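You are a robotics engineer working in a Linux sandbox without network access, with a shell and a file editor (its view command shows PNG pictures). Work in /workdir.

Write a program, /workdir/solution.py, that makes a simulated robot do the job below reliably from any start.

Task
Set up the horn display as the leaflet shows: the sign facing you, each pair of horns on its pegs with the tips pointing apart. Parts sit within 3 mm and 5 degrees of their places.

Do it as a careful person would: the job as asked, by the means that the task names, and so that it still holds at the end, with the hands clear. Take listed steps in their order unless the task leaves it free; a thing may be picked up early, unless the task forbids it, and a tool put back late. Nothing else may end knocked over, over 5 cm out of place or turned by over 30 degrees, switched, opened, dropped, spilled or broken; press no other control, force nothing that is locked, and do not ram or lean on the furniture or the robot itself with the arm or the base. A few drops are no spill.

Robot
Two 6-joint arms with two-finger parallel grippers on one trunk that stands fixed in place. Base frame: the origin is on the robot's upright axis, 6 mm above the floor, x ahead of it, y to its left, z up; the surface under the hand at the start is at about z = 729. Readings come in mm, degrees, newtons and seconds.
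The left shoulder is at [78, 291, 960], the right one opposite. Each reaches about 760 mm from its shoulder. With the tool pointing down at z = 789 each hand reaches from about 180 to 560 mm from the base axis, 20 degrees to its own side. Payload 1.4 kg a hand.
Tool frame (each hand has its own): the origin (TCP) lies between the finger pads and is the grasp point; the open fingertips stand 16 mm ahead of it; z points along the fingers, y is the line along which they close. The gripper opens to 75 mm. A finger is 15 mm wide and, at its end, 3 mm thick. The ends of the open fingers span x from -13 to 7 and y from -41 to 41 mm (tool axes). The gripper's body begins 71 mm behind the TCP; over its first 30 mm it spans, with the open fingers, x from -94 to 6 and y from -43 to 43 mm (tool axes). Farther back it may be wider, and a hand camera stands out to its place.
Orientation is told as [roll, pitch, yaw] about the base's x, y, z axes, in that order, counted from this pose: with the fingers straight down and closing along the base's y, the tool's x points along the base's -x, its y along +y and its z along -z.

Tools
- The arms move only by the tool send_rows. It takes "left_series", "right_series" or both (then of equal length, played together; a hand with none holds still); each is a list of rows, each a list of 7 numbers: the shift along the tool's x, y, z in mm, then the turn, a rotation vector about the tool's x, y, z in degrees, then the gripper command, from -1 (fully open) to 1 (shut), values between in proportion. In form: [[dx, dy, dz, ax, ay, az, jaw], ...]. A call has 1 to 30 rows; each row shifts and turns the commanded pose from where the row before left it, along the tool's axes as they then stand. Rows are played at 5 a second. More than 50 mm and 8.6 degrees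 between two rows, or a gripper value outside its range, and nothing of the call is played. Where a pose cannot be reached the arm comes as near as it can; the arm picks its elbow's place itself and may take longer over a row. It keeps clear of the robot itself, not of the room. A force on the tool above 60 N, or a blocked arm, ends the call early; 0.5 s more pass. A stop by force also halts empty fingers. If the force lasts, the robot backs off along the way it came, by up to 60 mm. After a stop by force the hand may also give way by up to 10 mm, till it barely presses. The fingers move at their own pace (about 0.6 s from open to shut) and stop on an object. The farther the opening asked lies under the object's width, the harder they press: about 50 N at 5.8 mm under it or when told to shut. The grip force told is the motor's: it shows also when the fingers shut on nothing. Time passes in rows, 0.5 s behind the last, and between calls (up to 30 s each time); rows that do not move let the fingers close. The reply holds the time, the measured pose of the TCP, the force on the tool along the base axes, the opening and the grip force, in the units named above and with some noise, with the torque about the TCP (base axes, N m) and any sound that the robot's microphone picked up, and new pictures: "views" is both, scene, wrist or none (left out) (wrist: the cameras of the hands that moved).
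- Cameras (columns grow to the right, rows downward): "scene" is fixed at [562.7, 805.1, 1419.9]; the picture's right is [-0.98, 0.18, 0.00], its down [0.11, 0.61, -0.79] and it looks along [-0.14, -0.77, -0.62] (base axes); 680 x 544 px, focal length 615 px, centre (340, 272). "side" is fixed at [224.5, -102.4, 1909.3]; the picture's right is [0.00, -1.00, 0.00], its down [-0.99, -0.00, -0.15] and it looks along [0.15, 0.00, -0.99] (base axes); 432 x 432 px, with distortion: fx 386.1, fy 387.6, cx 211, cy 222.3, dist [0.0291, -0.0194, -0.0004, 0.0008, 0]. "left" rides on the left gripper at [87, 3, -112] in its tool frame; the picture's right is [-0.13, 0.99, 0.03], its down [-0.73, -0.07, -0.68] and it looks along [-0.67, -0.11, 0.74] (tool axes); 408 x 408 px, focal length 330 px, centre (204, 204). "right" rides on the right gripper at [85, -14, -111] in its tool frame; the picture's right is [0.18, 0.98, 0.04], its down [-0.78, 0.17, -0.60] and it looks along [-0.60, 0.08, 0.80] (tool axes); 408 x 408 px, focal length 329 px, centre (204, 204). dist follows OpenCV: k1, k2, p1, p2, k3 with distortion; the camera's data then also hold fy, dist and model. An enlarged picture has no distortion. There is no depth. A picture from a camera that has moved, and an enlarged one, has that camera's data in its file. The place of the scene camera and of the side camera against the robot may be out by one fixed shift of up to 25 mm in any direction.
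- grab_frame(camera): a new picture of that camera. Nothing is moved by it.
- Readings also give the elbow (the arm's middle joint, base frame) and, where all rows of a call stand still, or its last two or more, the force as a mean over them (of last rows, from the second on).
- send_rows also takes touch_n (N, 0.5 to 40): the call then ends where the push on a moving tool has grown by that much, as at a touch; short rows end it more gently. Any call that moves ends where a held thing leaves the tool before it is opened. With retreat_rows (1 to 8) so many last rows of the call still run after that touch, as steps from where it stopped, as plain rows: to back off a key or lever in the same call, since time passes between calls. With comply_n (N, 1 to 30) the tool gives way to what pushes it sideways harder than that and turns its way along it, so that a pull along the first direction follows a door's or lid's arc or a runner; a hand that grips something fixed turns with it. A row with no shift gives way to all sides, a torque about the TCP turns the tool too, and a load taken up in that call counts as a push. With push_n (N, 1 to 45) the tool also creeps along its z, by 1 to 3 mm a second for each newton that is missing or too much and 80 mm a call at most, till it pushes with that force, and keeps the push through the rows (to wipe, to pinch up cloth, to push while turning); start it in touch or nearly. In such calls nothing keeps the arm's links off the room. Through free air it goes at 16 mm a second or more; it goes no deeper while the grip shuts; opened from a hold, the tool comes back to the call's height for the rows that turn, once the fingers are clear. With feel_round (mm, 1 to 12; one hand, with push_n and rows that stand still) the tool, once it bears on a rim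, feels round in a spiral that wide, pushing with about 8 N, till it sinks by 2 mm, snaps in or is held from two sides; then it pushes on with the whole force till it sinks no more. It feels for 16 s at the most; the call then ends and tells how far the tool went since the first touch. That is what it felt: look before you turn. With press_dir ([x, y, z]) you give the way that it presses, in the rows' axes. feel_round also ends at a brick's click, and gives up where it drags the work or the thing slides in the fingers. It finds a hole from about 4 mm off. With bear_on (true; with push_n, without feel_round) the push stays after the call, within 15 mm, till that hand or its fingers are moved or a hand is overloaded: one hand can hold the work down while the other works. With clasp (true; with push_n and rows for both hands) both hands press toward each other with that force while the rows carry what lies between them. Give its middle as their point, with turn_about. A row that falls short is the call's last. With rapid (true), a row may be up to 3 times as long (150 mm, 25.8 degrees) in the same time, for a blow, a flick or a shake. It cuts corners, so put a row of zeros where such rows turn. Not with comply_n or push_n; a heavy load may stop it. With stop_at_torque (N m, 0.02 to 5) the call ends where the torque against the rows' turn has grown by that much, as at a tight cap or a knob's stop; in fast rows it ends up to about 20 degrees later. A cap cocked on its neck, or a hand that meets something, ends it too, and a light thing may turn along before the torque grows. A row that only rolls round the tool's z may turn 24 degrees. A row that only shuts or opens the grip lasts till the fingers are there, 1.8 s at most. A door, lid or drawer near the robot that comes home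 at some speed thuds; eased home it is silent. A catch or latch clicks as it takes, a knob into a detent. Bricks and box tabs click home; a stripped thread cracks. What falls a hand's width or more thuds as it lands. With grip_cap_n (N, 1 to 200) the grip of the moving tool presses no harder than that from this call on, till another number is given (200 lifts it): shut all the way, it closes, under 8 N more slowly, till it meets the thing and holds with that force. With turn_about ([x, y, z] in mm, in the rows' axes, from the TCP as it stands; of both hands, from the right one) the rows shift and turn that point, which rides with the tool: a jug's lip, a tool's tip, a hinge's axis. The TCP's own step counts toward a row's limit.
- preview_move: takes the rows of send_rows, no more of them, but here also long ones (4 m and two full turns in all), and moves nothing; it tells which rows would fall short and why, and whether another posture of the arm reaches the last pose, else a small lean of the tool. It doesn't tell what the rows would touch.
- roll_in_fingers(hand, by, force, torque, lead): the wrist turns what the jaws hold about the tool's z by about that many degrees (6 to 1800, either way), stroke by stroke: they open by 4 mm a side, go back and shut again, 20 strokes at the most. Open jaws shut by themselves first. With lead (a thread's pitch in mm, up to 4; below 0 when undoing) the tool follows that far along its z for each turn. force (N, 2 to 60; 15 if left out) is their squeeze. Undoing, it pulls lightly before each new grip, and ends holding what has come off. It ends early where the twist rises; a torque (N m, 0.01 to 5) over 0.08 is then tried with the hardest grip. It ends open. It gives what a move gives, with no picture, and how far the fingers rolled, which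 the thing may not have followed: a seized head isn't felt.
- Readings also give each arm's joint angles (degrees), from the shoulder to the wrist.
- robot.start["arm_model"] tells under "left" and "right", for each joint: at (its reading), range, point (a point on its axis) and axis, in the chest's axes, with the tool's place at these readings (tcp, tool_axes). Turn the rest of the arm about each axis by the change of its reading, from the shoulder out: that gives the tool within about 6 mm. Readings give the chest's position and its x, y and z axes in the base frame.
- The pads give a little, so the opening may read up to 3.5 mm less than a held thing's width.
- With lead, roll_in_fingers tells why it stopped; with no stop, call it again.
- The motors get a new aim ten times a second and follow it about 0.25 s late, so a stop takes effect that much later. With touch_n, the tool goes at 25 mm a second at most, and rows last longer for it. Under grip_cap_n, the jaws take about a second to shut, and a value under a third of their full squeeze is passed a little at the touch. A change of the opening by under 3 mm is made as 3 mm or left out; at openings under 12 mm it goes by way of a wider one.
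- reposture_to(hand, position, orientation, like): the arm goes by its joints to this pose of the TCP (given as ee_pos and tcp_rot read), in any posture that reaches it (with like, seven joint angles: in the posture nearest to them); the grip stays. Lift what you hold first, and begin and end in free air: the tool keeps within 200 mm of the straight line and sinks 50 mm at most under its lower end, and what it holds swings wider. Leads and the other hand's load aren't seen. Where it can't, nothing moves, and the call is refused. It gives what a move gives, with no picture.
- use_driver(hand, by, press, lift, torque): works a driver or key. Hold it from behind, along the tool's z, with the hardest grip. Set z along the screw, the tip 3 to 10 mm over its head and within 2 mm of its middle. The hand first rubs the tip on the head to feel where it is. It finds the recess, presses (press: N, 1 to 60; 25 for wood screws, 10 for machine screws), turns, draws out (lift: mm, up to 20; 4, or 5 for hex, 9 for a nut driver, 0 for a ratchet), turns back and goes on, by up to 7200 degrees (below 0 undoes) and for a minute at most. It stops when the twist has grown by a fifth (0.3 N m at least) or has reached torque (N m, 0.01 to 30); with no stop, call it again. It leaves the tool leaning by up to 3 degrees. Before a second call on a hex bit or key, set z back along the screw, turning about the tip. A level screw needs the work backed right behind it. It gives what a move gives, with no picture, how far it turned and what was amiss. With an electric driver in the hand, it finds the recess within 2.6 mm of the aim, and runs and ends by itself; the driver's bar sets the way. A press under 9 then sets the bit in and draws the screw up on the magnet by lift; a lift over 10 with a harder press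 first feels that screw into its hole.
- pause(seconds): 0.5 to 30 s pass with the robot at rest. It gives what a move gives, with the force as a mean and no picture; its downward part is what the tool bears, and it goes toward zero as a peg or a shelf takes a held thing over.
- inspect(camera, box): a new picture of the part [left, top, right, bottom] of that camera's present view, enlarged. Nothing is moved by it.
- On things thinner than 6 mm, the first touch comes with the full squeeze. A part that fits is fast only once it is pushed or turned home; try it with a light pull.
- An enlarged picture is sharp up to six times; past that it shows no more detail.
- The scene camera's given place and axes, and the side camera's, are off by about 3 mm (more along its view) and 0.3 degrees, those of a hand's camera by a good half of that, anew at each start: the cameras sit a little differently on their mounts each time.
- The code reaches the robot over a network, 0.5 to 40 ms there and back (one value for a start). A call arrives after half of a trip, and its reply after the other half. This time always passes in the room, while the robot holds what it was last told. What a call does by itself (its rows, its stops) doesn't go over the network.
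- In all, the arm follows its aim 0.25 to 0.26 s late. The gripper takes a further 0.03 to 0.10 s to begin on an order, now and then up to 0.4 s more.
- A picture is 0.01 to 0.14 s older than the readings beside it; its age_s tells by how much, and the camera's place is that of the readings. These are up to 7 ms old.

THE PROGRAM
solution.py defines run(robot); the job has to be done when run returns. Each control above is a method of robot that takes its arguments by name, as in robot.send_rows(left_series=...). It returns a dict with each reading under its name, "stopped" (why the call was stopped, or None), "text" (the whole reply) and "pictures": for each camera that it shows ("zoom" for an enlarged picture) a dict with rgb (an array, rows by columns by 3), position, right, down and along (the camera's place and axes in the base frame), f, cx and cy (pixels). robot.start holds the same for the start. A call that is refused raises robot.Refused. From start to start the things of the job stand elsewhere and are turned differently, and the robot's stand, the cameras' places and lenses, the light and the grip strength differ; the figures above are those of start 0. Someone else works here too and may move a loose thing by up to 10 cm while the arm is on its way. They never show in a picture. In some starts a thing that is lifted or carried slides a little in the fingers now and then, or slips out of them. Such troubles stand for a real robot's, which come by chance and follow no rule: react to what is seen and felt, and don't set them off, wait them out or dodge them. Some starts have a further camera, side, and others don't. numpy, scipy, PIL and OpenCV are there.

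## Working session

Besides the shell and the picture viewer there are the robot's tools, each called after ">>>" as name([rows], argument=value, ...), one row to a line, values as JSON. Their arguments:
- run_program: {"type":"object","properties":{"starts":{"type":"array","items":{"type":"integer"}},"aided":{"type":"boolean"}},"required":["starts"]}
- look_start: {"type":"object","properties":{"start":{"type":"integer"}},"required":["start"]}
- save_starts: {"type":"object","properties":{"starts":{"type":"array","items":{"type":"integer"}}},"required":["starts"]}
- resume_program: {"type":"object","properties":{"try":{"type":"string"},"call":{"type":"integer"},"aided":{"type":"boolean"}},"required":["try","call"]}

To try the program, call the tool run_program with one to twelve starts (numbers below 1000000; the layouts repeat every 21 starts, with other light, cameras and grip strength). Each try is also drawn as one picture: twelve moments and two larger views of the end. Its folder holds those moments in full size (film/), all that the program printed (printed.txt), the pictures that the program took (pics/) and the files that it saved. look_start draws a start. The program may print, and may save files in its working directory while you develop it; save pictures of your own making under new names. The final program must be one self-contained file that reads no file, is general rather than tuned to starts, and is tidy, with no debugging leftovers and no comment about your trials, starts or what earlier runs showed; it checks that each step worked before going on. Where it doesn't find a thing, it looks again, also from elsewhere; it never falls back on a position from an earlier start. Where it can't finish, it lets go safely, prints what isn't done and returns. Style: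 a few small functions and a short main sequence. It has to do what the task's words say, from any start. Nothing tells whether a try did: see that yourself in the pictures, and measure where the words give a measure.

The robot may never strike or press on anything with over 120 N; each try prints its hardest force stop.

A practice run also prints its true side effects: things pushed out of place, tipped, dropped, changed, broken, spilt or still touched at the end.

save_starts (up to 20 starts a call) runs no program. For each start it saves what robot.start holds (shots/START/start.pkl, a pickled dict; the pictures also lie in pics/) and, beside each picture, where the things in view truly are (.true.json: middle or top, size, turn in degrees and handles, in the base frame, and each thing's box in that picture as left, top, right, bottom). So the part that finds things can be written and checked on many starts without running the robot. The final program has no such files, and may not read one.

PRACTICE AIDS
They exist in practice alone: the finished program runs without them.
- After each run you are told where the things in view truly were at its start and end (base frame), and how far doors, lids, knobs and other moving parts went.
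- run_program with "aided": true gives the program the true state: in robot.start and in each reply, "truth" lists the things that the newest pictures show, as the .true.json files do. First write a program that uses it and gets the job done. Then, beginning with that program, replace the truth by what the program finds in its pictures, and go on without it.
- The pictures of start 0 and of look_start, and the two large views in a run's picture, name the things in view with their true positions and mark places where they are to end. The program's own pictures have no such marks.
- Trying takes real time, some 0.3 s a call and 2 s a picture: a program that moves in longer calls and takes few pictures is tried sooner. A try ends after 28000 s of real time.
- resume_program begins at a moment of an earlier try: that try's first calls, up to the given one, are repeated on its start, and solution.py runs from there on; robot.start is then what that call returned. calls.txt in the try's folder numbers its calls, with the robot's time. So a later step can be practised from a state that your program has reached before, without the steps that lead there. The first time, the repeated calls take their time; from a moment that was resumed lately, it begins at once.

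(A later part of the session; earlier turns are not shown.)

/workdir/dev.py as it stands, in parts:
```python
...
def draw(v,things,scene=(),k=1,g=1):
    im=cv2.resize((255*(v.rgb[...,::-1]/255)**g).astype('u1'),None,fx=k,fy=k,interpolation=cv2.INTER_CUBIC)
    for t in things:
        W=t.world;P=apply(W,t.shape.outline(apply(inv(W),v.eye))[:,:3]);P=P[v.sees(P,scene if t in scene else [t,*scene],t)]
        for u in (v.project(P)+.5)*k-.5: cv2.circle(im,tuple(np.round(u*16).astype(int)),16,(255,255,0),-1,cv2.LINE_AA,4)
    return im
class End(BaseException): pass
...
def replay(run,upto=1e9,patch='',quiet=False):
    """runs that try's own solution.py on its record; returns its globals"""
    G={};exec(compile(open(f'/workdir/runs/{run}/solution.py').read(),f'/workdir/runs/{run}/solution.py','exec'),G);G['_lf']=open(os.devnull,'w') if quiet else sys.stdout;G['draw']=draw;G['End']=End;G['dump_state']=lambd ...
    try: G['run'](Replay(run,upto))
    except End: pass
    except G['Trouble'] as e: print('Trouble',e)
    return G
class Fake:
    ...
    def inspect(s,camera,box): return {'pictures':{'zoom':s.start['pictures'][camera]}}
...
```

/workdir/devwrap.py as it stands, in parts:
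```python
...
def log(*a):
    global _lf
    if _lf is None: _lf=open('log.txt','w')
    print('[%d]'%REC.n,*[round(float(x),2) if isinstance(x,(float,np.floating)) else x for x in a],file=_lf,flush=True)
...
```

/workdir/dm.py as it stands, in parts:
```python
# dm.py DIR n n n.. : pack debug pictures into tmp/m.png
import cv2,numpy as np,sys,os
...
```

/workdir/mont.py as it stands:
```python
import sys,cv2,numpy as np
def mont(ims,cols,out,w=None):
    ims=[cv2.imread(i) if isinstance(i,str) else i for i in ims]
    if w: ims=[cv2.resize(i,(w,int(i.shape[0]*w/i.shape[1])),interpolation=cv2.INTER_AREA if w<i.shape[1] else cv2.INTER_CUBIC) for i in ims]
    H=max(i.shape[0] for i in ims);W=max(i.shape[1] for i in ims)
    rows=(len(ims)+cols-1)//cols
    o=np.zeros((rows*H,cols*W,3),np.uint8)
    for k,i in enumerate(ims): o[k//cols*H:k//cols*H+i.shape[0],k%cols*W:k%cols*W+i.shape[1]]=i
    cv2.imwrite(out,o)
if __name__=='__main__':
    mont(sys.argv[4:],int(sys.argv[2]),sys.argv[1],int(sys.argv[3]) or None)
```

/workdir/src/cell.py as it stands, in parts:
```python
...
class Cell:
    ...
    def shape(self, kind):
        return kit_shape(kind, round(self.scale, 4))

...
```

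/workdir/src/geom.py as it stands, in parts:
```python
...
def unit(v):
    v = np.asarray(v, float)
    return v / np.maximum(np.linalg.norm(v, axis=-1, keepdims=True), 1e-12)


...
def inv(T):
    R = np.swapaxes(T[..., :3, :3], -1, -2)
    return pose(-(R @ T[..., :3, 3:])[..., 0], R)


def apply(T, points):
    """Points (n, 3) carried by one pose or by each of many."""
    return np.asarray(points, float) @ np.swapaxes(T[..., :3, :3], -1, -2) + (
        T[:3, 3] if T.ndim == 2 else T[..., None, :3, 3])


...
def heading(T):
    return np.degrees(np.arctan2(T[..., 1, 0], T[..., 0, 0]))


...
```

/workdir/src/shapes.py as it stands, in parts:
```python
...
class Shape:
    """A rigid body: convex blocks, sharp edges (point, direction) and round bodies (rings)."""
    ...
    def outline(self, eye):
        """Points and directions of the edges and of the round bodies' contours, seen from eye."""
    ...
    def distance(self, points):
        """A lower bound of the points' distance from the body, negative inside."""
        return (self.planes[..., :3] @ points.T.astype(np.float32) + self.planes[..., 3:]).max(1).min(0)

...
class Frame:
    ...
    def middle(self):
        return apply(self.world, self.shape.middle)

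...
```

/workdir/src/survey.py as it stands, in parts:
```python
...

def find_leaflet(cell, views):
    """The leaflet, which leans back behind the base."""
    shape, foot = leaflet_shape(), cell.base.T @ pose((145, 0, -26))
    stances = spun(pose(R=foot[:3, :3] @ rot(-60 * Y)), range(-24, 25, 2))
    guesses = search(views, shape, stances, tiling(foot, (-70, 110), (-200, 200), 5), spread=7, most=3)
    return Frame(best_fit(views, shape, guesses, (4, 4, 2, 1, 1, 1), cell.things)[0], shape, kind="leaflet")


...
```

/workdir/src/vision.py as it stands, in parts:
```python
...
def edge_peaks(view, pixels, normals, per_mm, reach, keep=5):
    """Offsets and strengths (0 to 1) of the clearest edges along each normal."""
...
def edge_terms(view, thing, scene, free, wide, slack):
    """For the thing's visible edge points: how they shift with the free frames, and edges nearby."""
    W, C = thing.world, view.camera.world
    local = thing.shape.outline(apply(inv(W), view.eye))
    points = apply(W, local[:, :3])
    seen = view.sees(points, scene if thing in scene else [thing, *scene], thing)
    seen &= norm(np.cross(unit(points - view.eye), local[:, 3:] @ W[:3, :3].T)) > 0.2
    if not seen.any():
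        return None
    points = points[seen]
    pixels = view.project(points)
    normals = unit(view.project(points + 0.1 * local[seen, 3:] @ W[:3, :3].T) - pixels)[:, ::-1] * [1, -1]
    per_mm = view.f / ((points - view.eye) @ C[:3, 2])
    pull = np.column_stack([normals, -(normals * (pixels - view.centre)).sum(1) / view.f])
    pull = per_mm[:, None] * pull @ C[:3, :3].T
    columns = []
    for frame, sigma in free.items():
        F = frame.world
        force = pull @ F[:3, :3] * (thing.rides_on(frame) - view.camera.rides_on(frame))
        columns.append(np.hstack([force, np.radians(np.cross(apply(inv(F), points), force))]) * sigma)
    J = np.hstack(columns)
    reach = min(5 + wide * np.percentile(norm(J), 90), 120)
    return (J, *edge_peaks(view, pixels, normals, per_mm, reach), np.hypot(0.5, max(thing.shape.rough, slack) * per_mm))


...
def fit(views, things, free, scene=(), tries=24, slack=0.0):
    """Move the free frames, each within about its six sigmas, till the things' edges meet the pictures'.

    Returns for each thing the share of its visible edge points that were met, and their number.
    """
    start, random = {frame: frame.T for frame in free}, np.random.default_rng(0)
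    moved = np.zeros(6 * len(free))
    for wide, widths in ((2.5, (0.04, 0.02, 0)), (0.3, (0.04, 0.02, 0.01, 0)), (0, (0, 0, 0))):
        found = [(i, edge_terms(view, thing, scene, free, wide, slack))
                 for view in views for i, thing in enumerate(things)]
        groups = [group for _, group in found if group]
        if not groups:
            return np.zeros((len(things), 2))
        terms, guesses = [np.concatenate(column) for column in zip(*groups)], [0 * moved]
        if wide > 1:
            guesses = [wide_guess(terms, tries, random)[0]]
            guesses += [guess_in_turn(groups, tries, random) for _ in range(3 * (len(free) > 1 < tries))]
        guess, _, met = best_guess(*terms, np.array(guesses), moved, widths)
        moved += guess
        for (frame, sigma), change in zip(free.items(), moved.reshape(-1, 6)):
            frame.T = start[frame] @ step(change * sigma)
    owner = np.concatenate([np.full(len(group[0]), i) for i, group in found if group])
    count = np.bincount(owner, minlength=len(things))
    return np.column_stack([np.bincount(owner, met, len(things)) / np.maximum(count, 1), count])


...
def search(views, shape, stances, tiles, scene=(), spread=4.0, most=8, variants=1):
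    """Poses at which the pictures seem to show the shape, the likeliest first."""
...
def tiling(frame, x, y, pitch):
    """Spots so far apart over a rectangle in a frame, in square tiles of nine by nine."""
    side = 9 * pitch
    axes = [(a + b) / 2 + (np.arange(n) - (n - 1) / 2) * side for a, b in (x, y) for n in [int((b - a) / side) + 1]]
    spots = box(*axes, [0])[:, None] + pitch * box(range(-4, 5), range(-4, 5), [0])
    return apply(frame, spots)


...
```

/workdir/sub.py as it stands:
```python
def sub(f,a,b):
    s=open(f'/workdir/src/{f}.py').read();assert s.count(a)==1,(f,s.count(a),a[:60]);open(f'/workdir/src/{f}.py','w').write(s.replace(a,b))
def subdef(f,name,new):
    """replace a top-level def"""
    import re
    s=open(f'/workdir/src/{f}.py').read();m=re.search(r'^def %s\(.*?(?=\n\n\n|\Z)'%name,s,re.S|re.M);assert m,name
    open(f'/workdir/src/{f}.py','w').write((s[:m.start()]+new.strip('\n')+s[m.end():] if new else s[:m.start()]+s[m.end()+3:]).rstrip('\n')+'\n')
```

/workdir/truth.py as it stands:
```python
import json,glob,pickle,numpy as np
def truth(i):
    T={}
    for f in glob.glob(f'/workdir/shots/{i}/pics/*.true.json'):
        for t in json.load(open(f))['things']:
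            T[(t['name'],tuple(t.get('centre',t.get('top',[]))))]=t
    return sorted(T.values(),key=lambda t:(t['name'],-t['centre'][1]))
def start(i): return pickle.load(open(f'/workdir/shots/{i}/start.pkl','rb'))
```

View /workdir/tmp/m35.png

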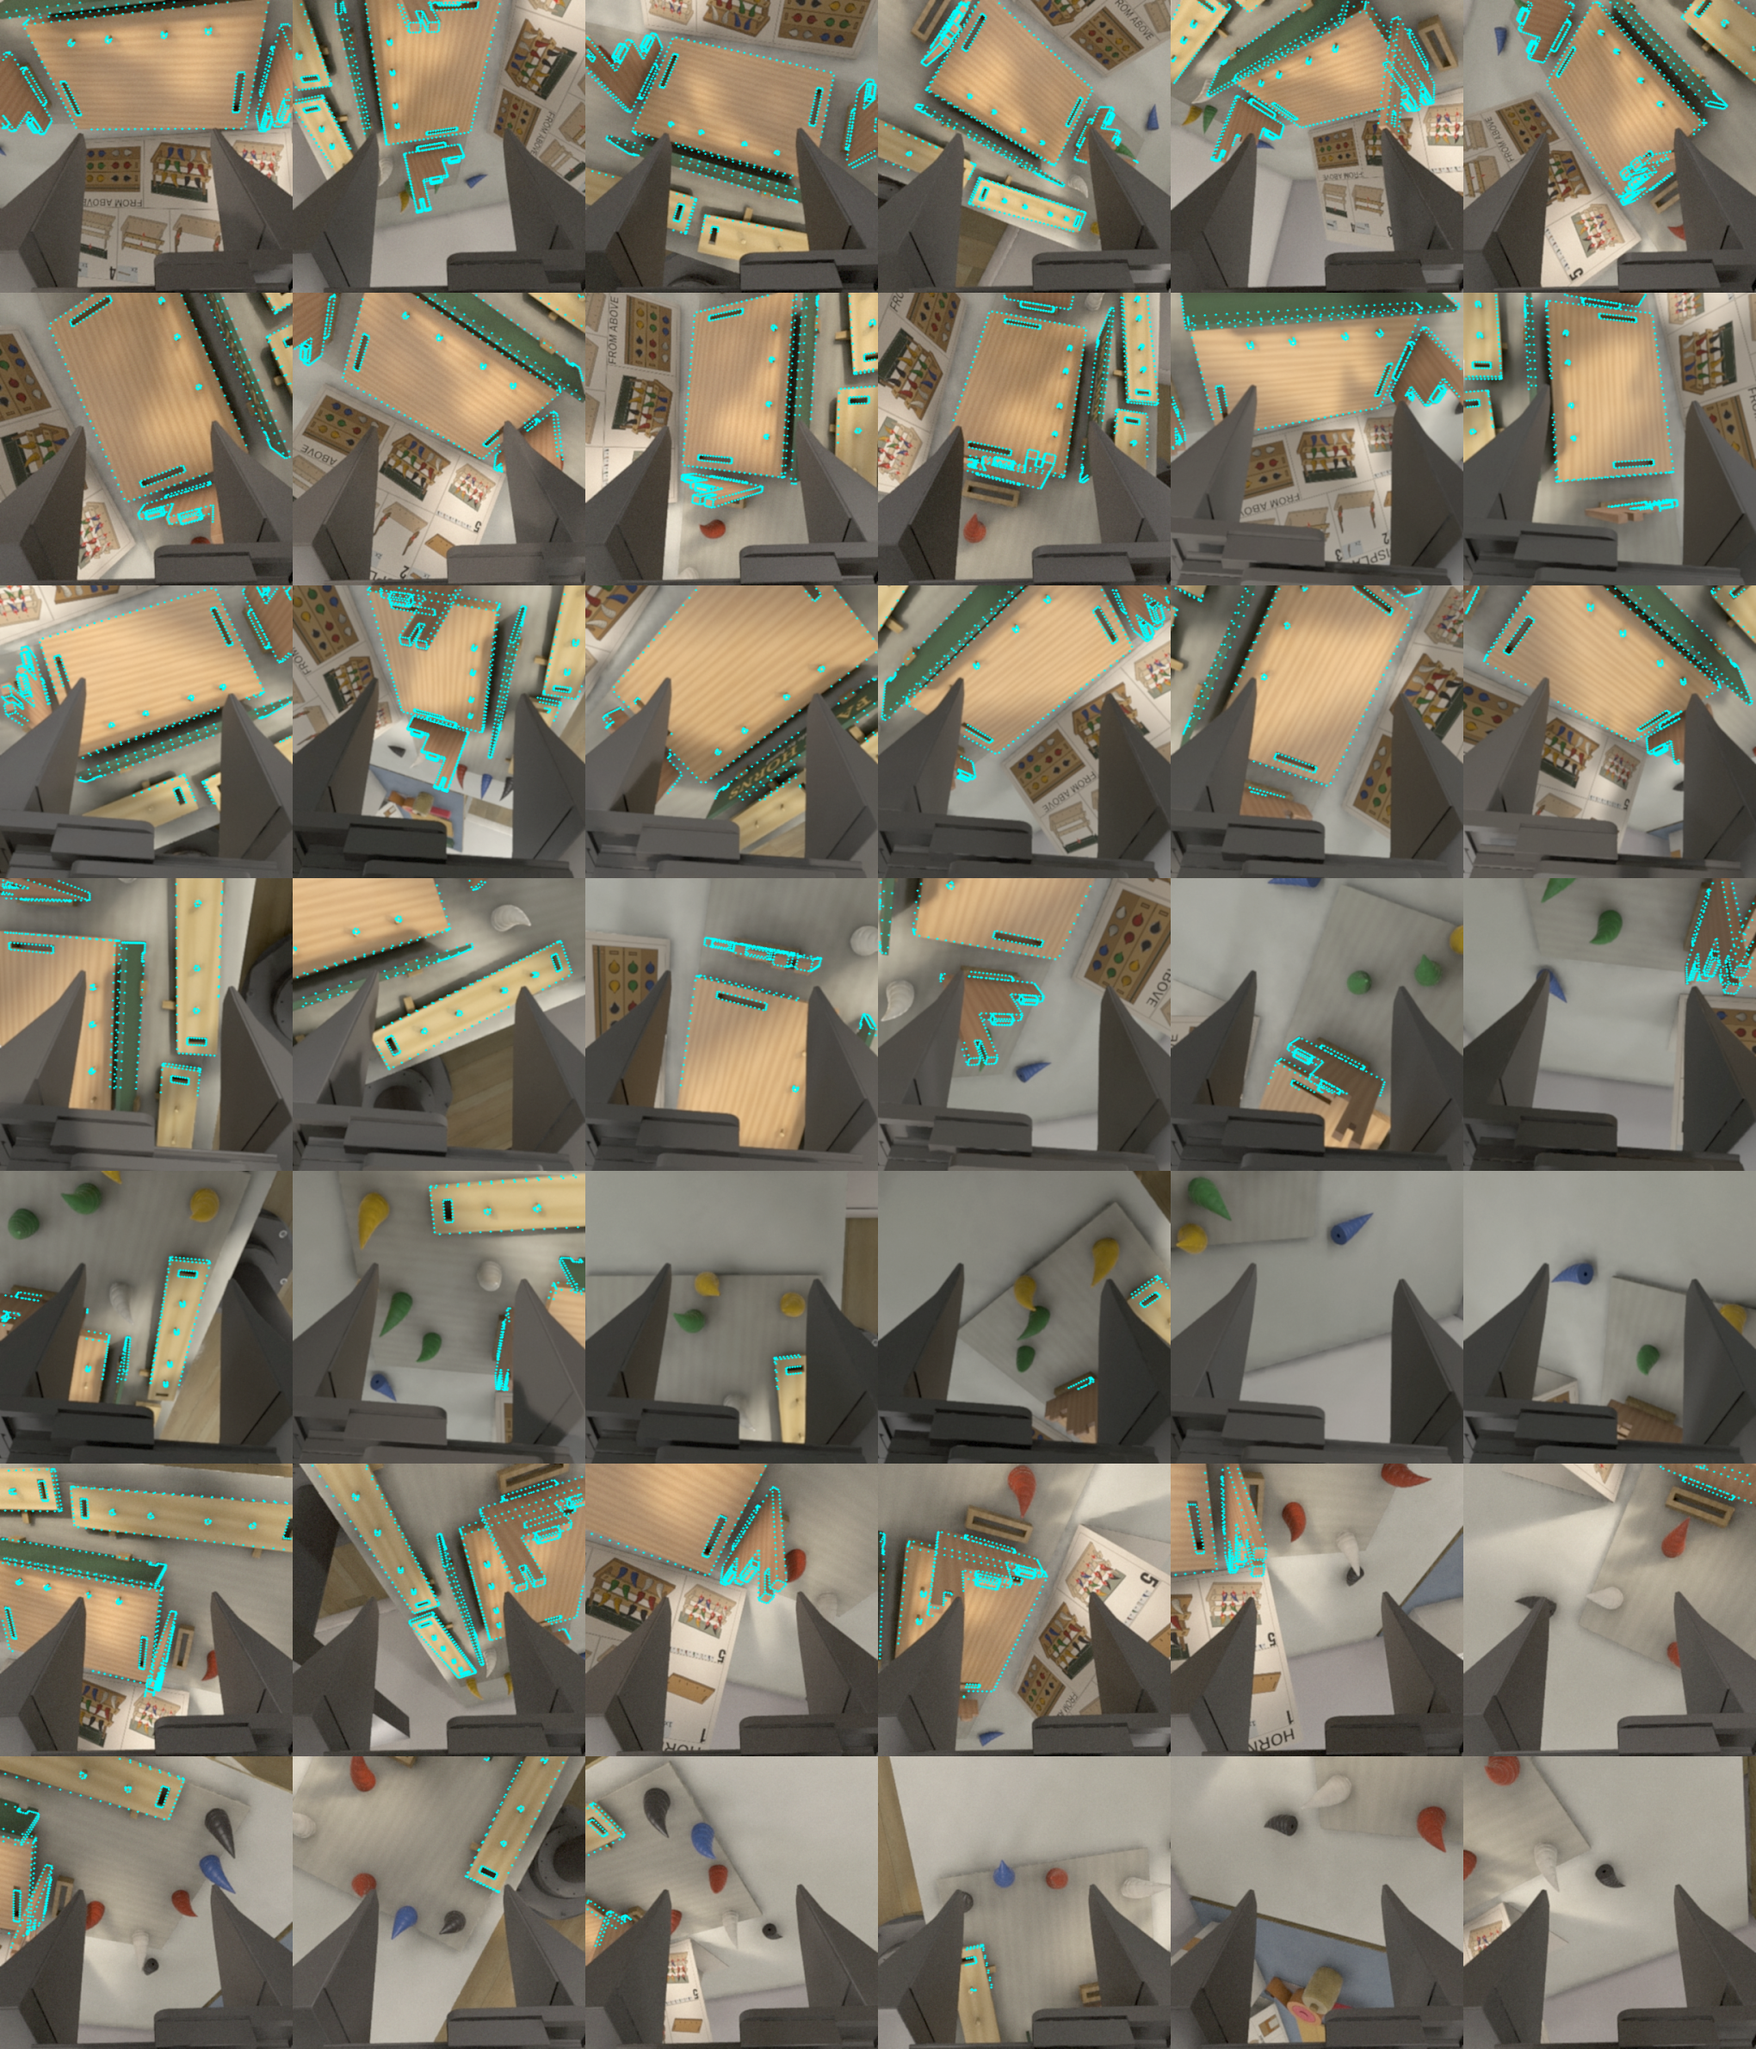

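```bash
cd /workdir && cat > tmp/a.py <<'E'
import re,glob,numpy as np,collections
for f in sorted(glob.glob('runs/023_*/log.txt')):
    d=collections.defaultdict(list)
    for l in open(f):
        m=re.search(r'meas (\w+) \[.*?\] \[\[([\d.]+), ([\d.]+)\]',l)
        if m: d[m[1]].append(float(m[2])*float(m[3])/(float(m[3])+10))
    print(f[9:16],{k:np.percentile(v,(0,10,50,90)).round(2).tolist() for k,v in d.items()})
E
python - < tmp/a.py; sed -n 1,140p src/shapes.py
```

```text
start21 {'side': [0.62, 0.66, 0.69, 0.71], 'shelf': [0.66, 0.67, 0.73, 0.75], 'sign': [0.66, 0.71, 0.77, 0.83], 'horn': [0.5, 0.58, 0.66, 0.73]}
start23 {'side': [0.56, 0.59, 0.62, 0.69], 'shelf': [0.64, 0.69, 0.74, 0.76], 'sign': [0.63, 0.74, 0.8, 0.83], 'horn': [0.45, 0.56, 0.63, 0.74]}
start27 {'side': [0.58, 0.6, 0.63, 0.7], 'shelf': [0.64, 0.68, 0.74, 0.77], 'sign': [0.64, 0.7, 0.77, 0.81], 'horn': [0.46, 0.55, 0.63, 0.73]}
start28 {'side': [0.52, 0.54, 0.57, 0.6]}
start29 {'side': [0.62, 0.64, 0.67, 0.71], 'shelf': [0.6, 0.63, 0.7, 0.76]}
start31 {'side': [0.6, 0.63, 0.67, 0.72], 'shelf': [0.6, 0.61, 0.65, 0.72], 'sign': [0.64, 0.67, 0.73, 0.79], 'horn': [0.44, 0.5, 0.59, 0.73]}
start32 {'side': [0.6, 0.61, 0.7, 0.73], 'shelf': [0.71, 0.76, 0.77, 0.79], 'sign': [0.71, 0.72, 0.75, 0.8]}
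start34 {'side': [0.52, 0.53, 0.59, 0.67], 'shelf': [0.64, 0.65, 0.71, 0.74], 'sign': [0.51, 0.6, 0.69, 0.75]}
start35 {}
# ---------------------------------------------------------------- shapes
SPHERE = unit([p for p in itertools.product(np.arange(-3.5, 4), repeat=3) if max(map(abs, p)) > 3])


class Shape:
    """A rigid body: convex blocks, sharp edges (point, direction) and round bodies (rings)."""

    def __init__(self, blocks, edges=(), rings=(), rough=0.12):
        self.blocks = [np.asarray(b, float) for b in blocks]
        self.edges = np.reshape(edges, (-1, 6))
        self.rings = np.reshape(rings, (-1, 8))
        self.corners, self.rough = np.vstack(self.blocks), rough
        self.middle = (self.corners.min(0) + self.corners.max(0)) / 2
        self.radius = norm(self.corners - self.middle).max()
        planes = [np.unique(ConvexHull(b).equations.round(4), axis=0) for b in self.blocks]
        most = max(map(len, planes))
        self.planes = np.array([np.resize(p, (most, 4)) for p in planes], np.float32)

    def __add__(self, other):
        return Shape(self.blocks + other.blocks, np.vstack([self.edges, other.edges]),
                     np.vstack([self.rings, other.rings]))

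    def scaled(self, k):
        return Shape([b * k for b in self.blocks], self.edges * [k, k, k, 1, 1, 1],
                     self.rings * ([k] * 4 + [1] * 4), self.rough)

    def outline(self, eye):
        """Points and directions of the edges and of the round bodies' contours, seen from eye."""
        if not len(self.rings):
            return self.edges
        centre, radius, axis, slope = np.split(self.rings, [3, 4, 7], 1)
        sight = eye - centre
        u = unit(np.cross(axis, sight))
        v = np.cross(u, axis)
        cos = (radius + (sight * axis).sum(1, keepdims=True) * slope) / (sight * v).sum(1, keepdims=True)
        found = [self.edges]
        for sign in (-1, 1):
            out = cos * v + sign * np.sqrt(np.maximum(1 - cos * cos, 0)) * u
            found.append(np.hstack([centre + radius * out, unit(axis + slope * out)])[abs(cos[:, 0]) < 1])
        return np.vstack(found)

    def hides(self, eye, points, grow):
        """Which points the body, grown by so many mm, hides from eye."""
        rays = points - eye
        along = np.clip(rays @ (self.middle - eye) / (rays * rays).sum(1), 0, 1)
        hidden = norm(eye + along[:, None] * rays - self.middle) < self.radius + 2 * abs(grow)
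        if hidden.any():
            normals = self.planes[..., :3]
            gap = (grow - self.planes[..., 3] - normals @ eye).astype(np.float32)[..., None]
            rate = normals @ rays[hidden].T.astype(np.float32) + np.float32(1e-6)
            with np.errstate(divide="ignore", invalid="ignore"):
                t = gap / rate
            enter, leave = np.where(rate < 0, t, 0).max(1), np.where(rate >= 0, t, 1).min(1)
            hidden[hidden] = (np.maximum(enter, 0) < np.minimum(leave, 1)).any(0)
        return hidden

    def distance(self, points):
        """A lower bound of the points' distance from the body, negative inside."""
        return (self.planes[..., :3] @ points.T.astype(np.float32) + self.planes[..., 3:]).max(1).min(0)

    def sketches(self):
        """A fixed number of visible outline points for each direction of SPHERE."""
        sketches = []
        for eye in self.middle + 500 * SPHERE:
            points = self.outline(eye)
            hidden = self.hides(eye, points[:, :3], -0.05)
            points = points[~hidden | hidden.all()]
            sketches.append(points[np.linspace(0, len(points) - 1, int(self.radius / 2) + 6).astype(int)])
        return np.array(sketches)

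    def balls(self):
        """Balls (centre, radius) along the body's edges and through its inside."""
        grid = self.middle + box(*[np.arange(-160, 161, 20)] * 3)
        inside = np.column_stack([grid, -self.distance(grid)])
        edges = self.edges[::3, :4] * [1, 1, 1, 0]
        return np.vstack([edges, self.rings[4::3, :4], self.rings[-1:, :4], inside[inside[:, 3] > 0]])


def box(x, y, z):
    return np.array(list(itertools.product(x, y, z)), float)


def line(a, b, spacing=4.0):
    a, b = np.asarray(a, float), np.asarray(b, float)
    n = int(max(2, min(norm(b - a) / spacing * 2, 6 * np.sqrt(norm(b - a)) / spacing)))
    return np.hstack([a + np.outer((np.arange(n) + 0.5) / n, b - a), np.tile(unit(b - a), (n, 1))])


def loop(corners, spacing=4.0):
    return np.vstack([line(a, b, spacing) for a, b in zip(corners, np.roll(corners, -1, 0))])


def prism(polygon, axis, low, high):
    """The edges of a polygon drawn out along an axis."""
    near, far = (np.insert(np.array(polygon, float), axis, level, 1) for level in (low, high))
    return np.vstack([loop(near), loop(far)] + [line(a, b) for a, b in zip(near, far)])


def rectangle(x, y):
    return [(x[0], y[0]), (x[1], y[0]), (x[1], y[1]), (x[0], y[1])]


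def circle(centre, radius, n, axis=Z):
    angle = np.arange(n)[:, None] * 2 * np.pi / n
    u = unit(np.cross(Y, axis))
    out, along = np.cos(angle) * u + np.sin(angle) * Y, np.cos(angle) * Y - np.sin(angle) * u
    return np.hstack([centre + radius * out, along])


def tube(centres, radii):
    """Rings round a centre line: centre, radius, axis, taper."""
    run = np.gradient(centres, axis=0)
    return np.column_stack([centres, radii, unit(run), np.gradient(radii) / norm(run)])


def span(middle, size):
    return middle - size / 2, middle + size / 2


# The kit's proportions in mm; the common scale of a kit is measured.
LENGTH, BASE_DEPTH, BASE_HEIGHT = 288.0, 187.9, 17.3
SLOT_X, SLOT_Y, SIDE_THICK, TENON_DEPTH, TAB_HEIGHT, CHAMFER = 26.0, 126.7, 8.6, 14.4, 10.7, 1.6
ROW_X, STEP_Z, PEG_Y = (-68.9, -15.4, 38.3), (34.5, 77.7), (84.6, 34.5, -34.5, -84.6)
SHELF_WIDTH, SHELF_THICK, PEG_HEIGHT, PEG_RADIUS = 49.9, 8.6, 10.4, 2.7
NOTCH_X, NOTCH_Z, POST_TOP = 52.6, 121.1, 144.0
SIGN_THICK, SIGN_HEIGHT, SIGN_CUT = 5.75, 72.0, 9.3
MAT_DEPTH, MAT_THICK, PLAN_AT, PLAN_SCALE = 19.2, 10.6, (65.0, -125.0, 0.0), 0.475
HORN_FOOT, HORN_HEIGHT = 1.0, 64.7
HORN_LEAN = (0.0, 0.0, 0.77, 2.73, 5.83, 10.1, 15.66, 22.46)
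HORN_GIRTH = (15.6, 14.93, 13.72, 11.85, 9.67, 6.94, 3.98, 0.65)


def pegs(x):
    rims = [circle((x, y, PEG_HEIGHT), PEG_RADIUS, 6) for y in PEG_Y]
    rings = [tube(np.array([(x, y, z) for z in (2.5, 5, 7.5)]), np.full(3, PEG_RADIUS)) for y in PEG_Y]
    return Shape([np.vstack([r[:, :3], r[:, :3] * [1, 1, 0]]) for r in rims], np.vstack(rims), np.vstack(rings))
```

```bash
cd /workdir && cat > tmp/a.py <<'E'
from dev import *
import sys
patch='''
_c=candidates
OUT=[]
def candidates(cell,views,kind,tiles,wanted,variants=1):
    r=_c(cell,views,kind,tiles,wanted,variants)
    print(REC.n,kind,len(views),[(round(float(m),2),t.middle.round().tolist(),round(heading(t.T))) for m,t in r[:4]])
    if kind=='side' and variants>1:
        OUT.extend(cv2.resize(draw(v,[r[0][1]],cell.things,g=.7,k=1.5),(612,612),interpolation=cv2.INTER_AREA) for v in views)
        if len(OUT)>=6: raise End()
    return r
'''
ims=[]
for s in (28,):
    G=replay(f'023_start{s}',patch=patch);ims+=G['OUT']
cv2.imwrite(f'tmp/m.png',np.vstack([np.hstack(ims[i:i+3]) for i in range(0,len(ims),3)]))
E
time python - < tmp/a.py
```

```text
91 shelf 40 [(0.58, [290.0, 264.0, 768.0], 14), (0.56, [358.0, -65.0, 768.0], 14), (0.21, [363.0, -86.0, 768.0], 14)]
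91 sign 40 [(0.64, [391.0, 114.0, 789.0], 11), (0.31, [433.0, -291.0, 793.0], 101), (0.2, [264.0, 229.0, 778.0], 13)]
91 side 40 [(0.4, [483.0, 330.0, 832.0], -168), (0.32, [555.0, -49.0, 832.0], 11), (0.23, [450.0, 385.0, 831.0], -119), (0.2, [585.0, 447.0, 822.0], 68)]
97 side 3 [(0.48, [483.0, 329.0, 832.0], -169)]
105 side 3 [(0.4, [555.0, -51.0, 829.0], 11)]
real	0m18.111s
user	0m17.912s
sys	0m0.140s
```

View /workdir/tmp/m.png

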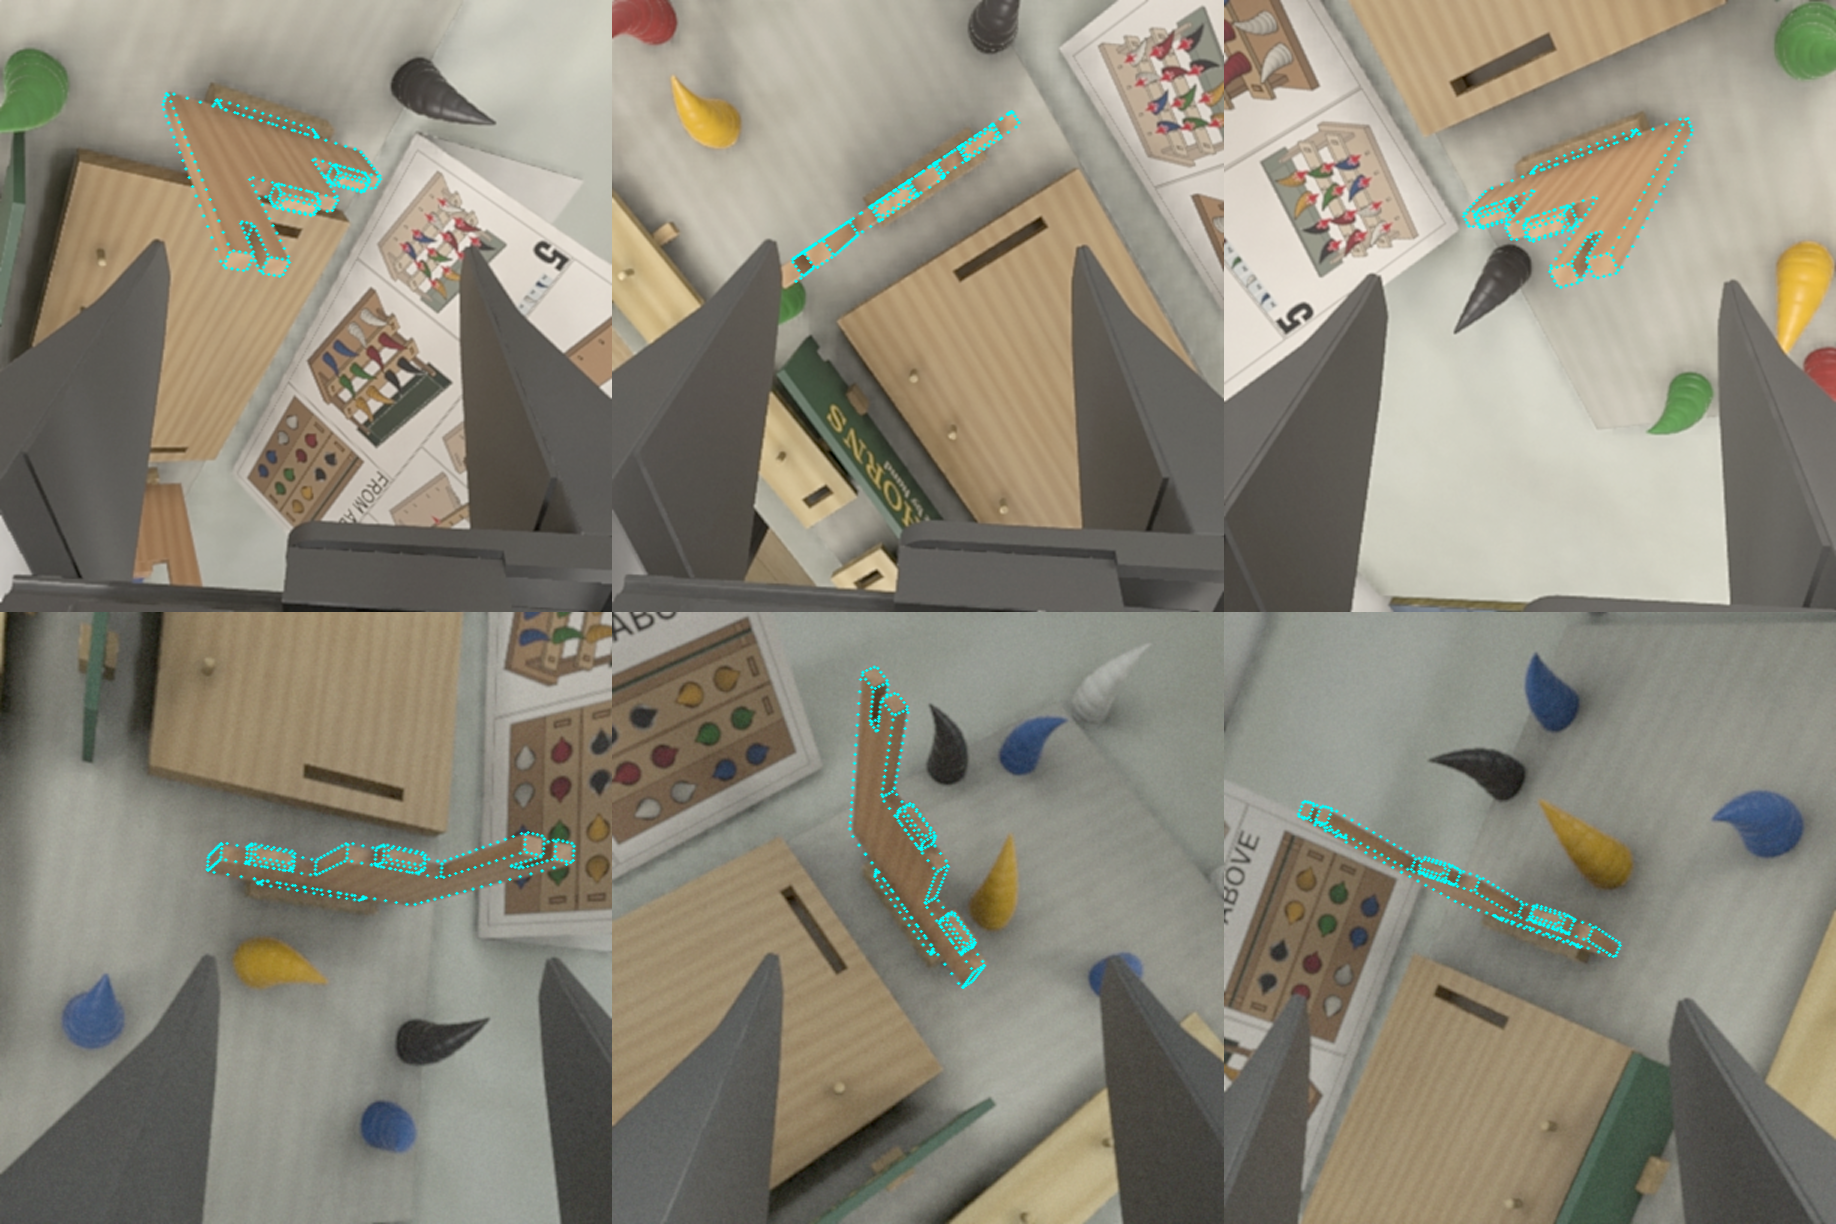

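```bash
cd /workdir && cat > tmp/a.py <<'E'
from sub import sub
f='src/vision.py'
sub(f,'''    """For the thing's visible edge points: how they shift with the free frames, and edges nearby."""
    W, C = thing.world, view.camera.world
    local = thing.shape.outline(apply(inv(W), view.eye))
''','''    """For the thing's visible edge points: how they shift with the free frames, edges nearby, and how plain they should be."""
    W, C = thing.world, view.camera.world
    eye = apply(inv(W), view.eye)
    local = thing.shape.outline(eye)
    plain = np.pad(thing.shape.plainness(eye), (0, len(local) - len(thing.shape.edges)), constant_values=1)
''')
sub(f,'''    return (J, *edge_peaks(view, pixels, normals, per_mm, reach), np.hypot(0.5, max(thing.shape.rough, slack) * per_mm))
''','''    noise = np.hypot(0.5, max(thing.shape.rough, slack) * per_mm)
    return (J, *edge_peaks(view, pixels, normals, per_mm, reach), noise), plain[seen]
''')
sub(f,'''        found = [(i, edge_terms(view, thing, scene, free, wide, slack))
                 for view in views for i, thing in enumerate(things)]
        groups = [group for _, group in found if group]
        if not groups:
            return np.zeros((len(things), 2))
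''','''        found = [(i, *seen) for view in views for i, thing in enumerate(things)
                 if (seen := edge_terms(view, thing, scene, free, wide, slack))]
        if not found:
            return np.zeros((len(things), 2))
        owners, groups, weights = zip(*found)
''')
sub(f,'''    owner = np.concatenate([np.full(len(group[0]), i) for i, group in found if group])
    count = np.bincount(owner, minlength=len(things))
    return np.column_stack([np.bincount(owner, met, len(things)) / np.maximum(count, 1), count])
''','''    owners, weights = np.repeat(owners, list(map(len, weights))), np.concatenate(weights)
    hits, total, count = (np.bincount(owners, values, len(things)) for values in (met * weights, weights, None))
    return np.column_stack([hits / np.maximum(total, 1), count])
''')
sub('src/shapes.py','''    def hides(self, eye, points, grow):''','''    def plainness(self, eye):
        """How surely each edge point shows from eye: a contour does, a crease between two faces may not."""
        points = self.edges[:, :3]
        return np.where(self.distance(points + unit(points - eye)) > 0, 1, 0.2)

    def hides(self, eye, points, grow):''')
E
python - < tmp/a.py; python --version; sed -n 141,260p src/shapes.py; cat cases.py bench.py
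```

```text
Python 3.13.15
def board(depth, thickness, hole_x, hole_width):
    """A level board with a hole near each end; its frame lies in its top."""
    x, y = span(0, depth), span(0, LENGTH)
    holes = [loop(np.insert(rectangle(hole_x, span(side * SLOT_Y, hole_width)), 2, 0, 1)) for side in (-1, 1)]
    return Shape([box(x, y, (-thickness, 0))], np.vstack([prism(rectangle(x, y), 2, -thickness, 0)] + holes))


def tongue(x, width, root, length):
    """A tab or a tenon with a chamfered end."""
    levels = ((0, root), (0, root + length - CHAMFER * np.sign(length)), (2 * CHAMFER, root + length))
    loops = [np.insert(rectangle(span(x, width - less), span(0, SIDE_THICK - less)), 2, z, 1) for less, z in levels]
    return Shape([np.vstack(loops)], np.vstack([*map(loop, loops), *map(line, *loops[:2])]))


def side_shape():
    """The stepped side, post toward +x; its frame lies where its tenon begins."""
    y, end, post, riser, notch, (low, high) = span(0, SIDE_THICK), 66.2, 39.2, -14.5, span(NOTCH_X, 6.5), STEP_Z
    turns = [(-end, 0), (end, POST_TOP), (notch[1], NOTCH_Z), (notch[0], POST_TOP), (post, high), (riser, low)]
    polygon = [p for (x, z), (_, before) in zip(turns, np.roll(turns, 1, 0)) for p in ((x, before), (x, z))]
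    blocks = [((-end, end), low), ((riser, end), high), ((post, end), NOTCH_Z), ((post, notch[0]), POST_TOP),
              ((notch[1], end), POST_TOP)]
    body = Shape([box(x, y, (0, z)) for x, z in blocks], prism(polygon, 1, *y))
    tabs = [tongue(x - SLOT_X, 23.0, z, TAB_HEIGHT) for x, z in zip(ROW_X[1:], STEP_Z)]
    return sum(tabs, body + tongue(0, 67.2, 0, -TENON_DEPTH))


def sign_shape():
    """The sign, lettering toward -x; its frame lies in the middle of its lower edge."""
    x, y = span(0, SIGN_THICK), span(0, LENGTH)
    cuts = [p for a, b in (span(-SLOT_Y, 10.6), span(SLOT_Y, 10.6))
            for p in ((a, 0), (a, SIGN_CUT), (b, SIGN_CUT), (b, 0))]
    polygon = [(y[0], 0)] + cuts + [(y[1], 0), (y[1], SIGN_HEIGHT), (y[0], SIGN_HEIGHT)]
    blocks = [box(x, y, (SIGN_CUT, SIGN_HEIGHT))] + [
        box(x, (polygon[i][0], polygon[i + 1][0]), (0, SIGN_HEIGHT)) for i in (0, 4, 8)]
    return Shape(blocks, prism(polygon, 0, *x))


def base_shape():
    return board(BASE_DEPTH, BASE_HEIGHT, span(SLOT_X, 68.0), 9.35) + pegs(ROW_X[0])


def shelf_shape():
    return board(SHELF_WIDTH, SHELF_THICK, span(0, 23.9), 9.35) + pegs(0)


def horn_line(t):
    """Centres and radii of the horn, from its foot (0) to its tip (1), which leans toward +x."""
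    lean, girth = CubicSpline(np.linspace(0, 1, len(HORN_LEAN)), [HORN_LEAN, HORN_GIRTH], 1)(t)
    return np.column_stack([lean, 0 * t, HORN_FOOT + HORN_HEIGHT * t]), girth


def horn_shape():
    rings = tube(*horn_line(np.linspace(0, 1, 37)))
    rings[0, 4:7] = Z
    hoops = [circle(r[:3], 0.96 * r[3] - 0.2, 10, r[4:7])[:, :3] for r in rings[::6]]
    tip = [*(rings[-1, :3] + 0.3 * rings[-1, 4:7]), *Y]
    return Shape([np.vstack(pair) for pair in zip(hoops, hoops[1:])],
                 np.vstack([circle(np.zeros(3), rings[0, 3], 40), tip]), rings[1:], 0.3)


def mat_shape():
    x, y = span(0, 315), span(0, 806)
    return Shape([box(x, y, (-MAT_THICK, 0))], prism(rectangle(x, y), 2, -MAT_THICK, 0), rough=0.8)


def plan_shape():
    """The leaflet's drawing of the display from above, in the same axes as the display."""
    x, y = span(0, BASE_DEPTH), span(0, LENGTH)
    horns = [circle((row, peg, 0), HORN_GIRTH[0], 8) for row in ROW_X for peg in PEG_Y]
    outline = loop(np.insert(rectangle(x, y), 2, 0, 1), 2)
    return Shape([box(x, y, (-2, 0))], np.vstack([outline] + horns), rough=0.6).scaled(PLAN_SCALE)


def leaflet_shape():
    """The leaflet, +x up its face from the middle of its foot."""
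    x, y = (0, 298), span(0, 418)
    outline = loop(np.insert(rectangle(x, y), 2, 0, 1), 3)
    return Shape([box(x, y, (-6, 0))], np.vstack([outline, plan_shape().edges + [*PLAN_AT, 0, 0, 0]]), rough=0.6)


def kit_shape(kind, scale):
    makers = {"base": base_shape, "side": side_shape, "shelf": shelf_shape, "sign": sign_shape, "horn": horn_shape}
    return makers[kind]().scaled(scale)


class Frame:
    """Something with a pose, given in its parent's frame or else in the robot's."""

    def __init__(self, T, shape=None, parent=None, kind=""):
        self.T, self.shape, self.parent, self.kind, self.colour = T, shape, parent, kind, ""

    @property
    def world(self):
        return self.parent.world @ self.T if self.parent else self.T

    @property
    def middle(self):
        return apply(self.world, self.shape.middle)

    @property
    def corners(self):
        return apply(self.world, self.shape.corners)

    def rides_on(self, other):
        return self is other or bool(self.parent and self.parent.rides_on(other))

    def attach(self, parent):
        self.T, self.parent = step(offset(parent.world if parent else np.eye(4), self.world)), parent
# cases.py RUN : replays a try and stores every measure() call's inputs in tmp/cases_RUN.pkl ; load with cases(RUN)
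from dev import *
PATCH='''
import pickle
_m=measure;_out=open(OUT,'wb');show=lambda *a:0
def measure(cell,shots,thing,sigma,boards=(),supports=(),*a,**k):
    ix=cell.things.index;A=cell.arms
    def src(s): return A.index(s) if s in A else s
    def scr(f): return (f.world,[j for j in LIMBS if LIMBS[j] is f.shape] or ('cam' if f.shape is CAMERA_BODY else round(2*abs(f.shape.blocks[2][:,1]).min())),[i for i,a in enumerate(A) if f.rides_on(a.tool)])
    d=dict(n=REC.n,scale=cell.scale,things=[(t.world,t.kind,t.colour) for t in cell.things],mat=cell.mat.T,cameras=dict(cell.cameras),mounted=[ix(t) for t in cell.mounted],
      arms=[dict(flaws=a.flaws,bias=a.bias,mount=a.mount,told_mount=a.told_mount,posture=a.posture,opening=a.opening,sensed=a.sensed,held=a.held and ix(a.held)) for a in A],
      holder=[i for i,a in enumerate(A) if thing.parent is a.tool],thing=ix(thing),sigma=sigma,boards=[ix(b) for b in boards],supports=[ix(b) for b in supports],truth=REC.truth,
      shots=[(src(s),[dict(png=cv2.imencode('.png',v.rgb,[16,1])[1],f=v.f,cx=v.centre[0]+.5,cy=v.centre[1]+.5,T=v.camera.world,screens=[scr(f) for f in v.screens]) for v in vs]) for s,vs in shots])
    r=_m(cell,shots,thing,sigma,boards,supports,*a,**k);d['result']=thing.world;d['shares']=r
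    pickle.dump(d,_out);_out.flush();return r
'''
def cases(run):
    f=open(f'/workdir/tmp/cases_{run}.pkl','rb')
    while True:
        try: yield pickle.load(f)
        except EOFError: return
_F=[]
def ortho(T): return step(offset(np.eye(4),T))
def build(d):
    if not _F: _F.append(Fake(0))
    c=Cell(_F[0]);c.scale=d['scale'];c.cameras={k:ortho(T) for k,T in d['cameras'].items()};c.things=[]
    for T,k,col in d['things']: c.things.append(Frame(ortho(T),leaflet_shape() if k=='leaflet' else c.shape(k),kind=k));c.things[-1].colour=col
    c.base=c.things[0];furnish(c);c.mat.T=d['mat'];c.mounted=[c.things[i] for i in d['mounted']];thing=c.things[d['thing']];c.unknown=[]
    for a,e in zip(c.arms,d['arms']):
        a.__dict__.update(e);a.bias=ortho(a.bias);a.held=None;a.sense(a.sensed);a.held=e['held'] and c.things[e['held']]
    for i in d['holder']: thing.attach(c.arms[i].tool)
    shots=[]
    for s,vs in d['shots']:
        s=c.arms[s] if isinstance(s,int) else s;L=[]
        for v in vs:
            p=dict(v,rgb=cv2.imdecode(v['png'],1))
            if s is None: L.append(View(p,Frame(ortho(v['T'])),[Frame(T,LIMBS[k[0]] if isinstance(k,list) else CAMERA_BODY if k=='cam' else hand_shape(k)) for T,k,_ in v['screens']]))
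            else: b=c.blank_view(s);L.append(View(p,b.camera,b.screens))
        shots.append((s,L))
    return c,shots,thing,np.array(d['sigma']),[c.things[i] for i in d['boards']],[c.things[i] for i in d['supports']]
log=show=lambda *a:0
leaflet_shape=functools.lru_cache(None)(leaflet_shape)
if __name__=='__main__':
    for run in sys.argv[1:]: replay(run,patch="OUT='/workdir/tmp/cases_%s.pkl'"%run+PATCH,quiet=True)
# robustness of measure(): python bench.py RUN [kinds] [every]
from cases import *
import dev
np.set_printoptions(precision=1,suppress=True,linewidth=160)
dev.log=dev.show=lambda *a:0
rng=np.random.default_rng(0);R=collections.defaultdict(list);t0=time.time()
kinds=sys.argv[2].split(',');every=int(sys.argv[3])
for run in sys.argv[1].split(','):
  for i,d in enumerate(cases(run)):
    kind=d['things'][d['thing']][1]
    if kind not in kinds or i%every or not d['holder'] or abs(np.linalg.det(d['result'])-1)>2e-3: continue
    def go(seat=np.zeros(6),arm=np.zeros(6),T=None):
        c,shots,thing,sigma,boards,sup=build(d)
        if T is not None: thing.T=T[0];thing.parent.T=T[1]
        thing.T=step(seat)@thing.T;thing.parent.T=thing.parent.T@step(arm)
        sh=dev.measure(c,shots,thing,sigma,boards,sup);return c,thing,sh
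    c,ref,sh=go();T=(ref.T,ref.parent.world);c,ref,sh=go(T=T);T=(ref.T,ref.parent.world)
    def err(W,H): return norm(joints(c,kind,W)-joints(c,kind,ref.world)).max() if d['boards'] else norm(joints(c,kind,H)-joints(c,kind,ref.T)).max()
    e=[norm(joints(c,kind,d['result'])-joints(c,kind,ref.world)).max()]
    for mm,deg in ((0,0),(4,2),(15,12)):
        a=rng.uniform(0,7);_,t,s=go(np.r_[mm*np.cos(a),0,mm*np.sin(a),0,deg*rng.choice([-1,1]),0],np.r_[rng.normal(0,1.5,3),rng.normal(0,.2,3)],T);e.append(err(t.world,t.T))
    R[kind,bool(d['boards'])].append(e+[sh[0]])
    if max(e)>2 and os.environ.get('V'): print(run,d['n'],kind,bool(d['boards']),np.array(e),sh.round(2).tolist(),s.round(2).tolist(),flush=True)
for k,e in R.items(): e=np.array(e);print(k,len(e),'median',np.median(e[:,:4],0),'>1.5:',(e[:,:4]>1.5).sum(0),'>3:',(e[:,:4]>3).sum(0),'share min %.2f med %.2f'%(e[:,4].min(),np.median(e[:,4])))
print(time.time()-t0)Traceback (most recent call last):
  File "<stdin>", line 3, in <module>
  File "/workdir/sub.py", line 2, in sub
    s=open(f'/workdir/src/{f}.py').read();assert s.count(a)==1,(f,s.count(a),a[:60]);open(f'/workdir/src/{f}.py','w').write(s.replace(a,b))
      ~~~~^^^^^^^^^^^^^^^^^^^^^^^^
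FileNotFoundError: [Errno 2] No such file or directory: '/workdir/src/src/vision.py.py'
```

```bash
cd /workdir && sed -i "s#f='src/vision.py'#f='vision'#; s#'src/shapes.py'#'shapes'#" tmp/a.py && python - < tmp/a.py && cat > tmp/a.py <<'E'
from dev import *
import inspect,dev
patch='''
def find_parts(cell,sightings,kind):
    globals()['S']=sightings;raise End()
'''
for s in (35,28,34,23):
    G=replay(f'023_start{s}',patch=patch,quiet=True);cell=G['cell'];G['Shape'].plainness=Shape.plainness
    exec(inspect.getsource(dev.edge_terms)+inspect.getsource(dev.fit),G)
    V=[x.view for x in G['S']]
    for kind,n in (('shelf',2),('sign',1),('side',2),('horn',12)):
        tiles = tiling(cell.base.T, (-240, 260), (-550, 550), 4) if kind == "horn" else tiling(cell.base.T, (-240, 130), (-400, 400), 6)
        if kind=='horn':
            G['refine'](cell,G['S']);G['refine'](cell,G['S']);cell.things.append(G['find_leaflet'](cell,V))
        r=G['candidates'](cell,V,kind,tiles,n);cell.things+=[t for m,t in r[:n]]
        print(s,kind,[round(float(m),2) for m,t in r[:n+2]],flush=True)
E
time python - < tmp/a.py
```

```text
35 shelf [0.55, 0.51, 0.29, 0.25]
35 sign [0.58, 0.21]
35 side [0.45, 0.42, 0.28, 0.25]
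35 horn [0.73, 0.68, 0.66, 0.64, 0.64, 0.6, 0.6, 0.58, 0.56, 0.55, 0.49, 0.47, 0.33, 0.32]
28 shelf [0.53, 0.51, 0.39]
28 sign [0.67, 0.33, 0.21]
28 side [0.48, 0.37, 0.23, 0.2]
28 horn [0.8, 0.79, 0.74, 0.74, 0.69, 0.67, 0.65, 0.62, 0.61, 0.59, 0.56, 0.46, 0.37, 0.33]
34 shelf [0.61, 0.57, 0.24, 0.23]
34 sign [0.63, 0.3, 0.28]
34 side [0.56, 0.44, 0.28, 0.2]
34 horn [0.85, 0.81, 0.75, 0.73, 0.7, 0.69, 0.66, 0.66, 0.58, 0.57, 0.54, 0.4, 0.36, 0.34]
23 shelf [0.58, 0.56, 0.38, 0.37]
23 sign [0.65, 0.32]
23 side [0.6, 0.54, 0.23, 0.22]
23 horn [0.78, 0.77, 0.77, 0.77, 0.77, 0.77, 0.74, 0.72, 0.72, 0.7, 0.64, 0.56, 0.39, 0.36]
real	2m30.723s
user	2m30.431s
sys	0m0.196s
```

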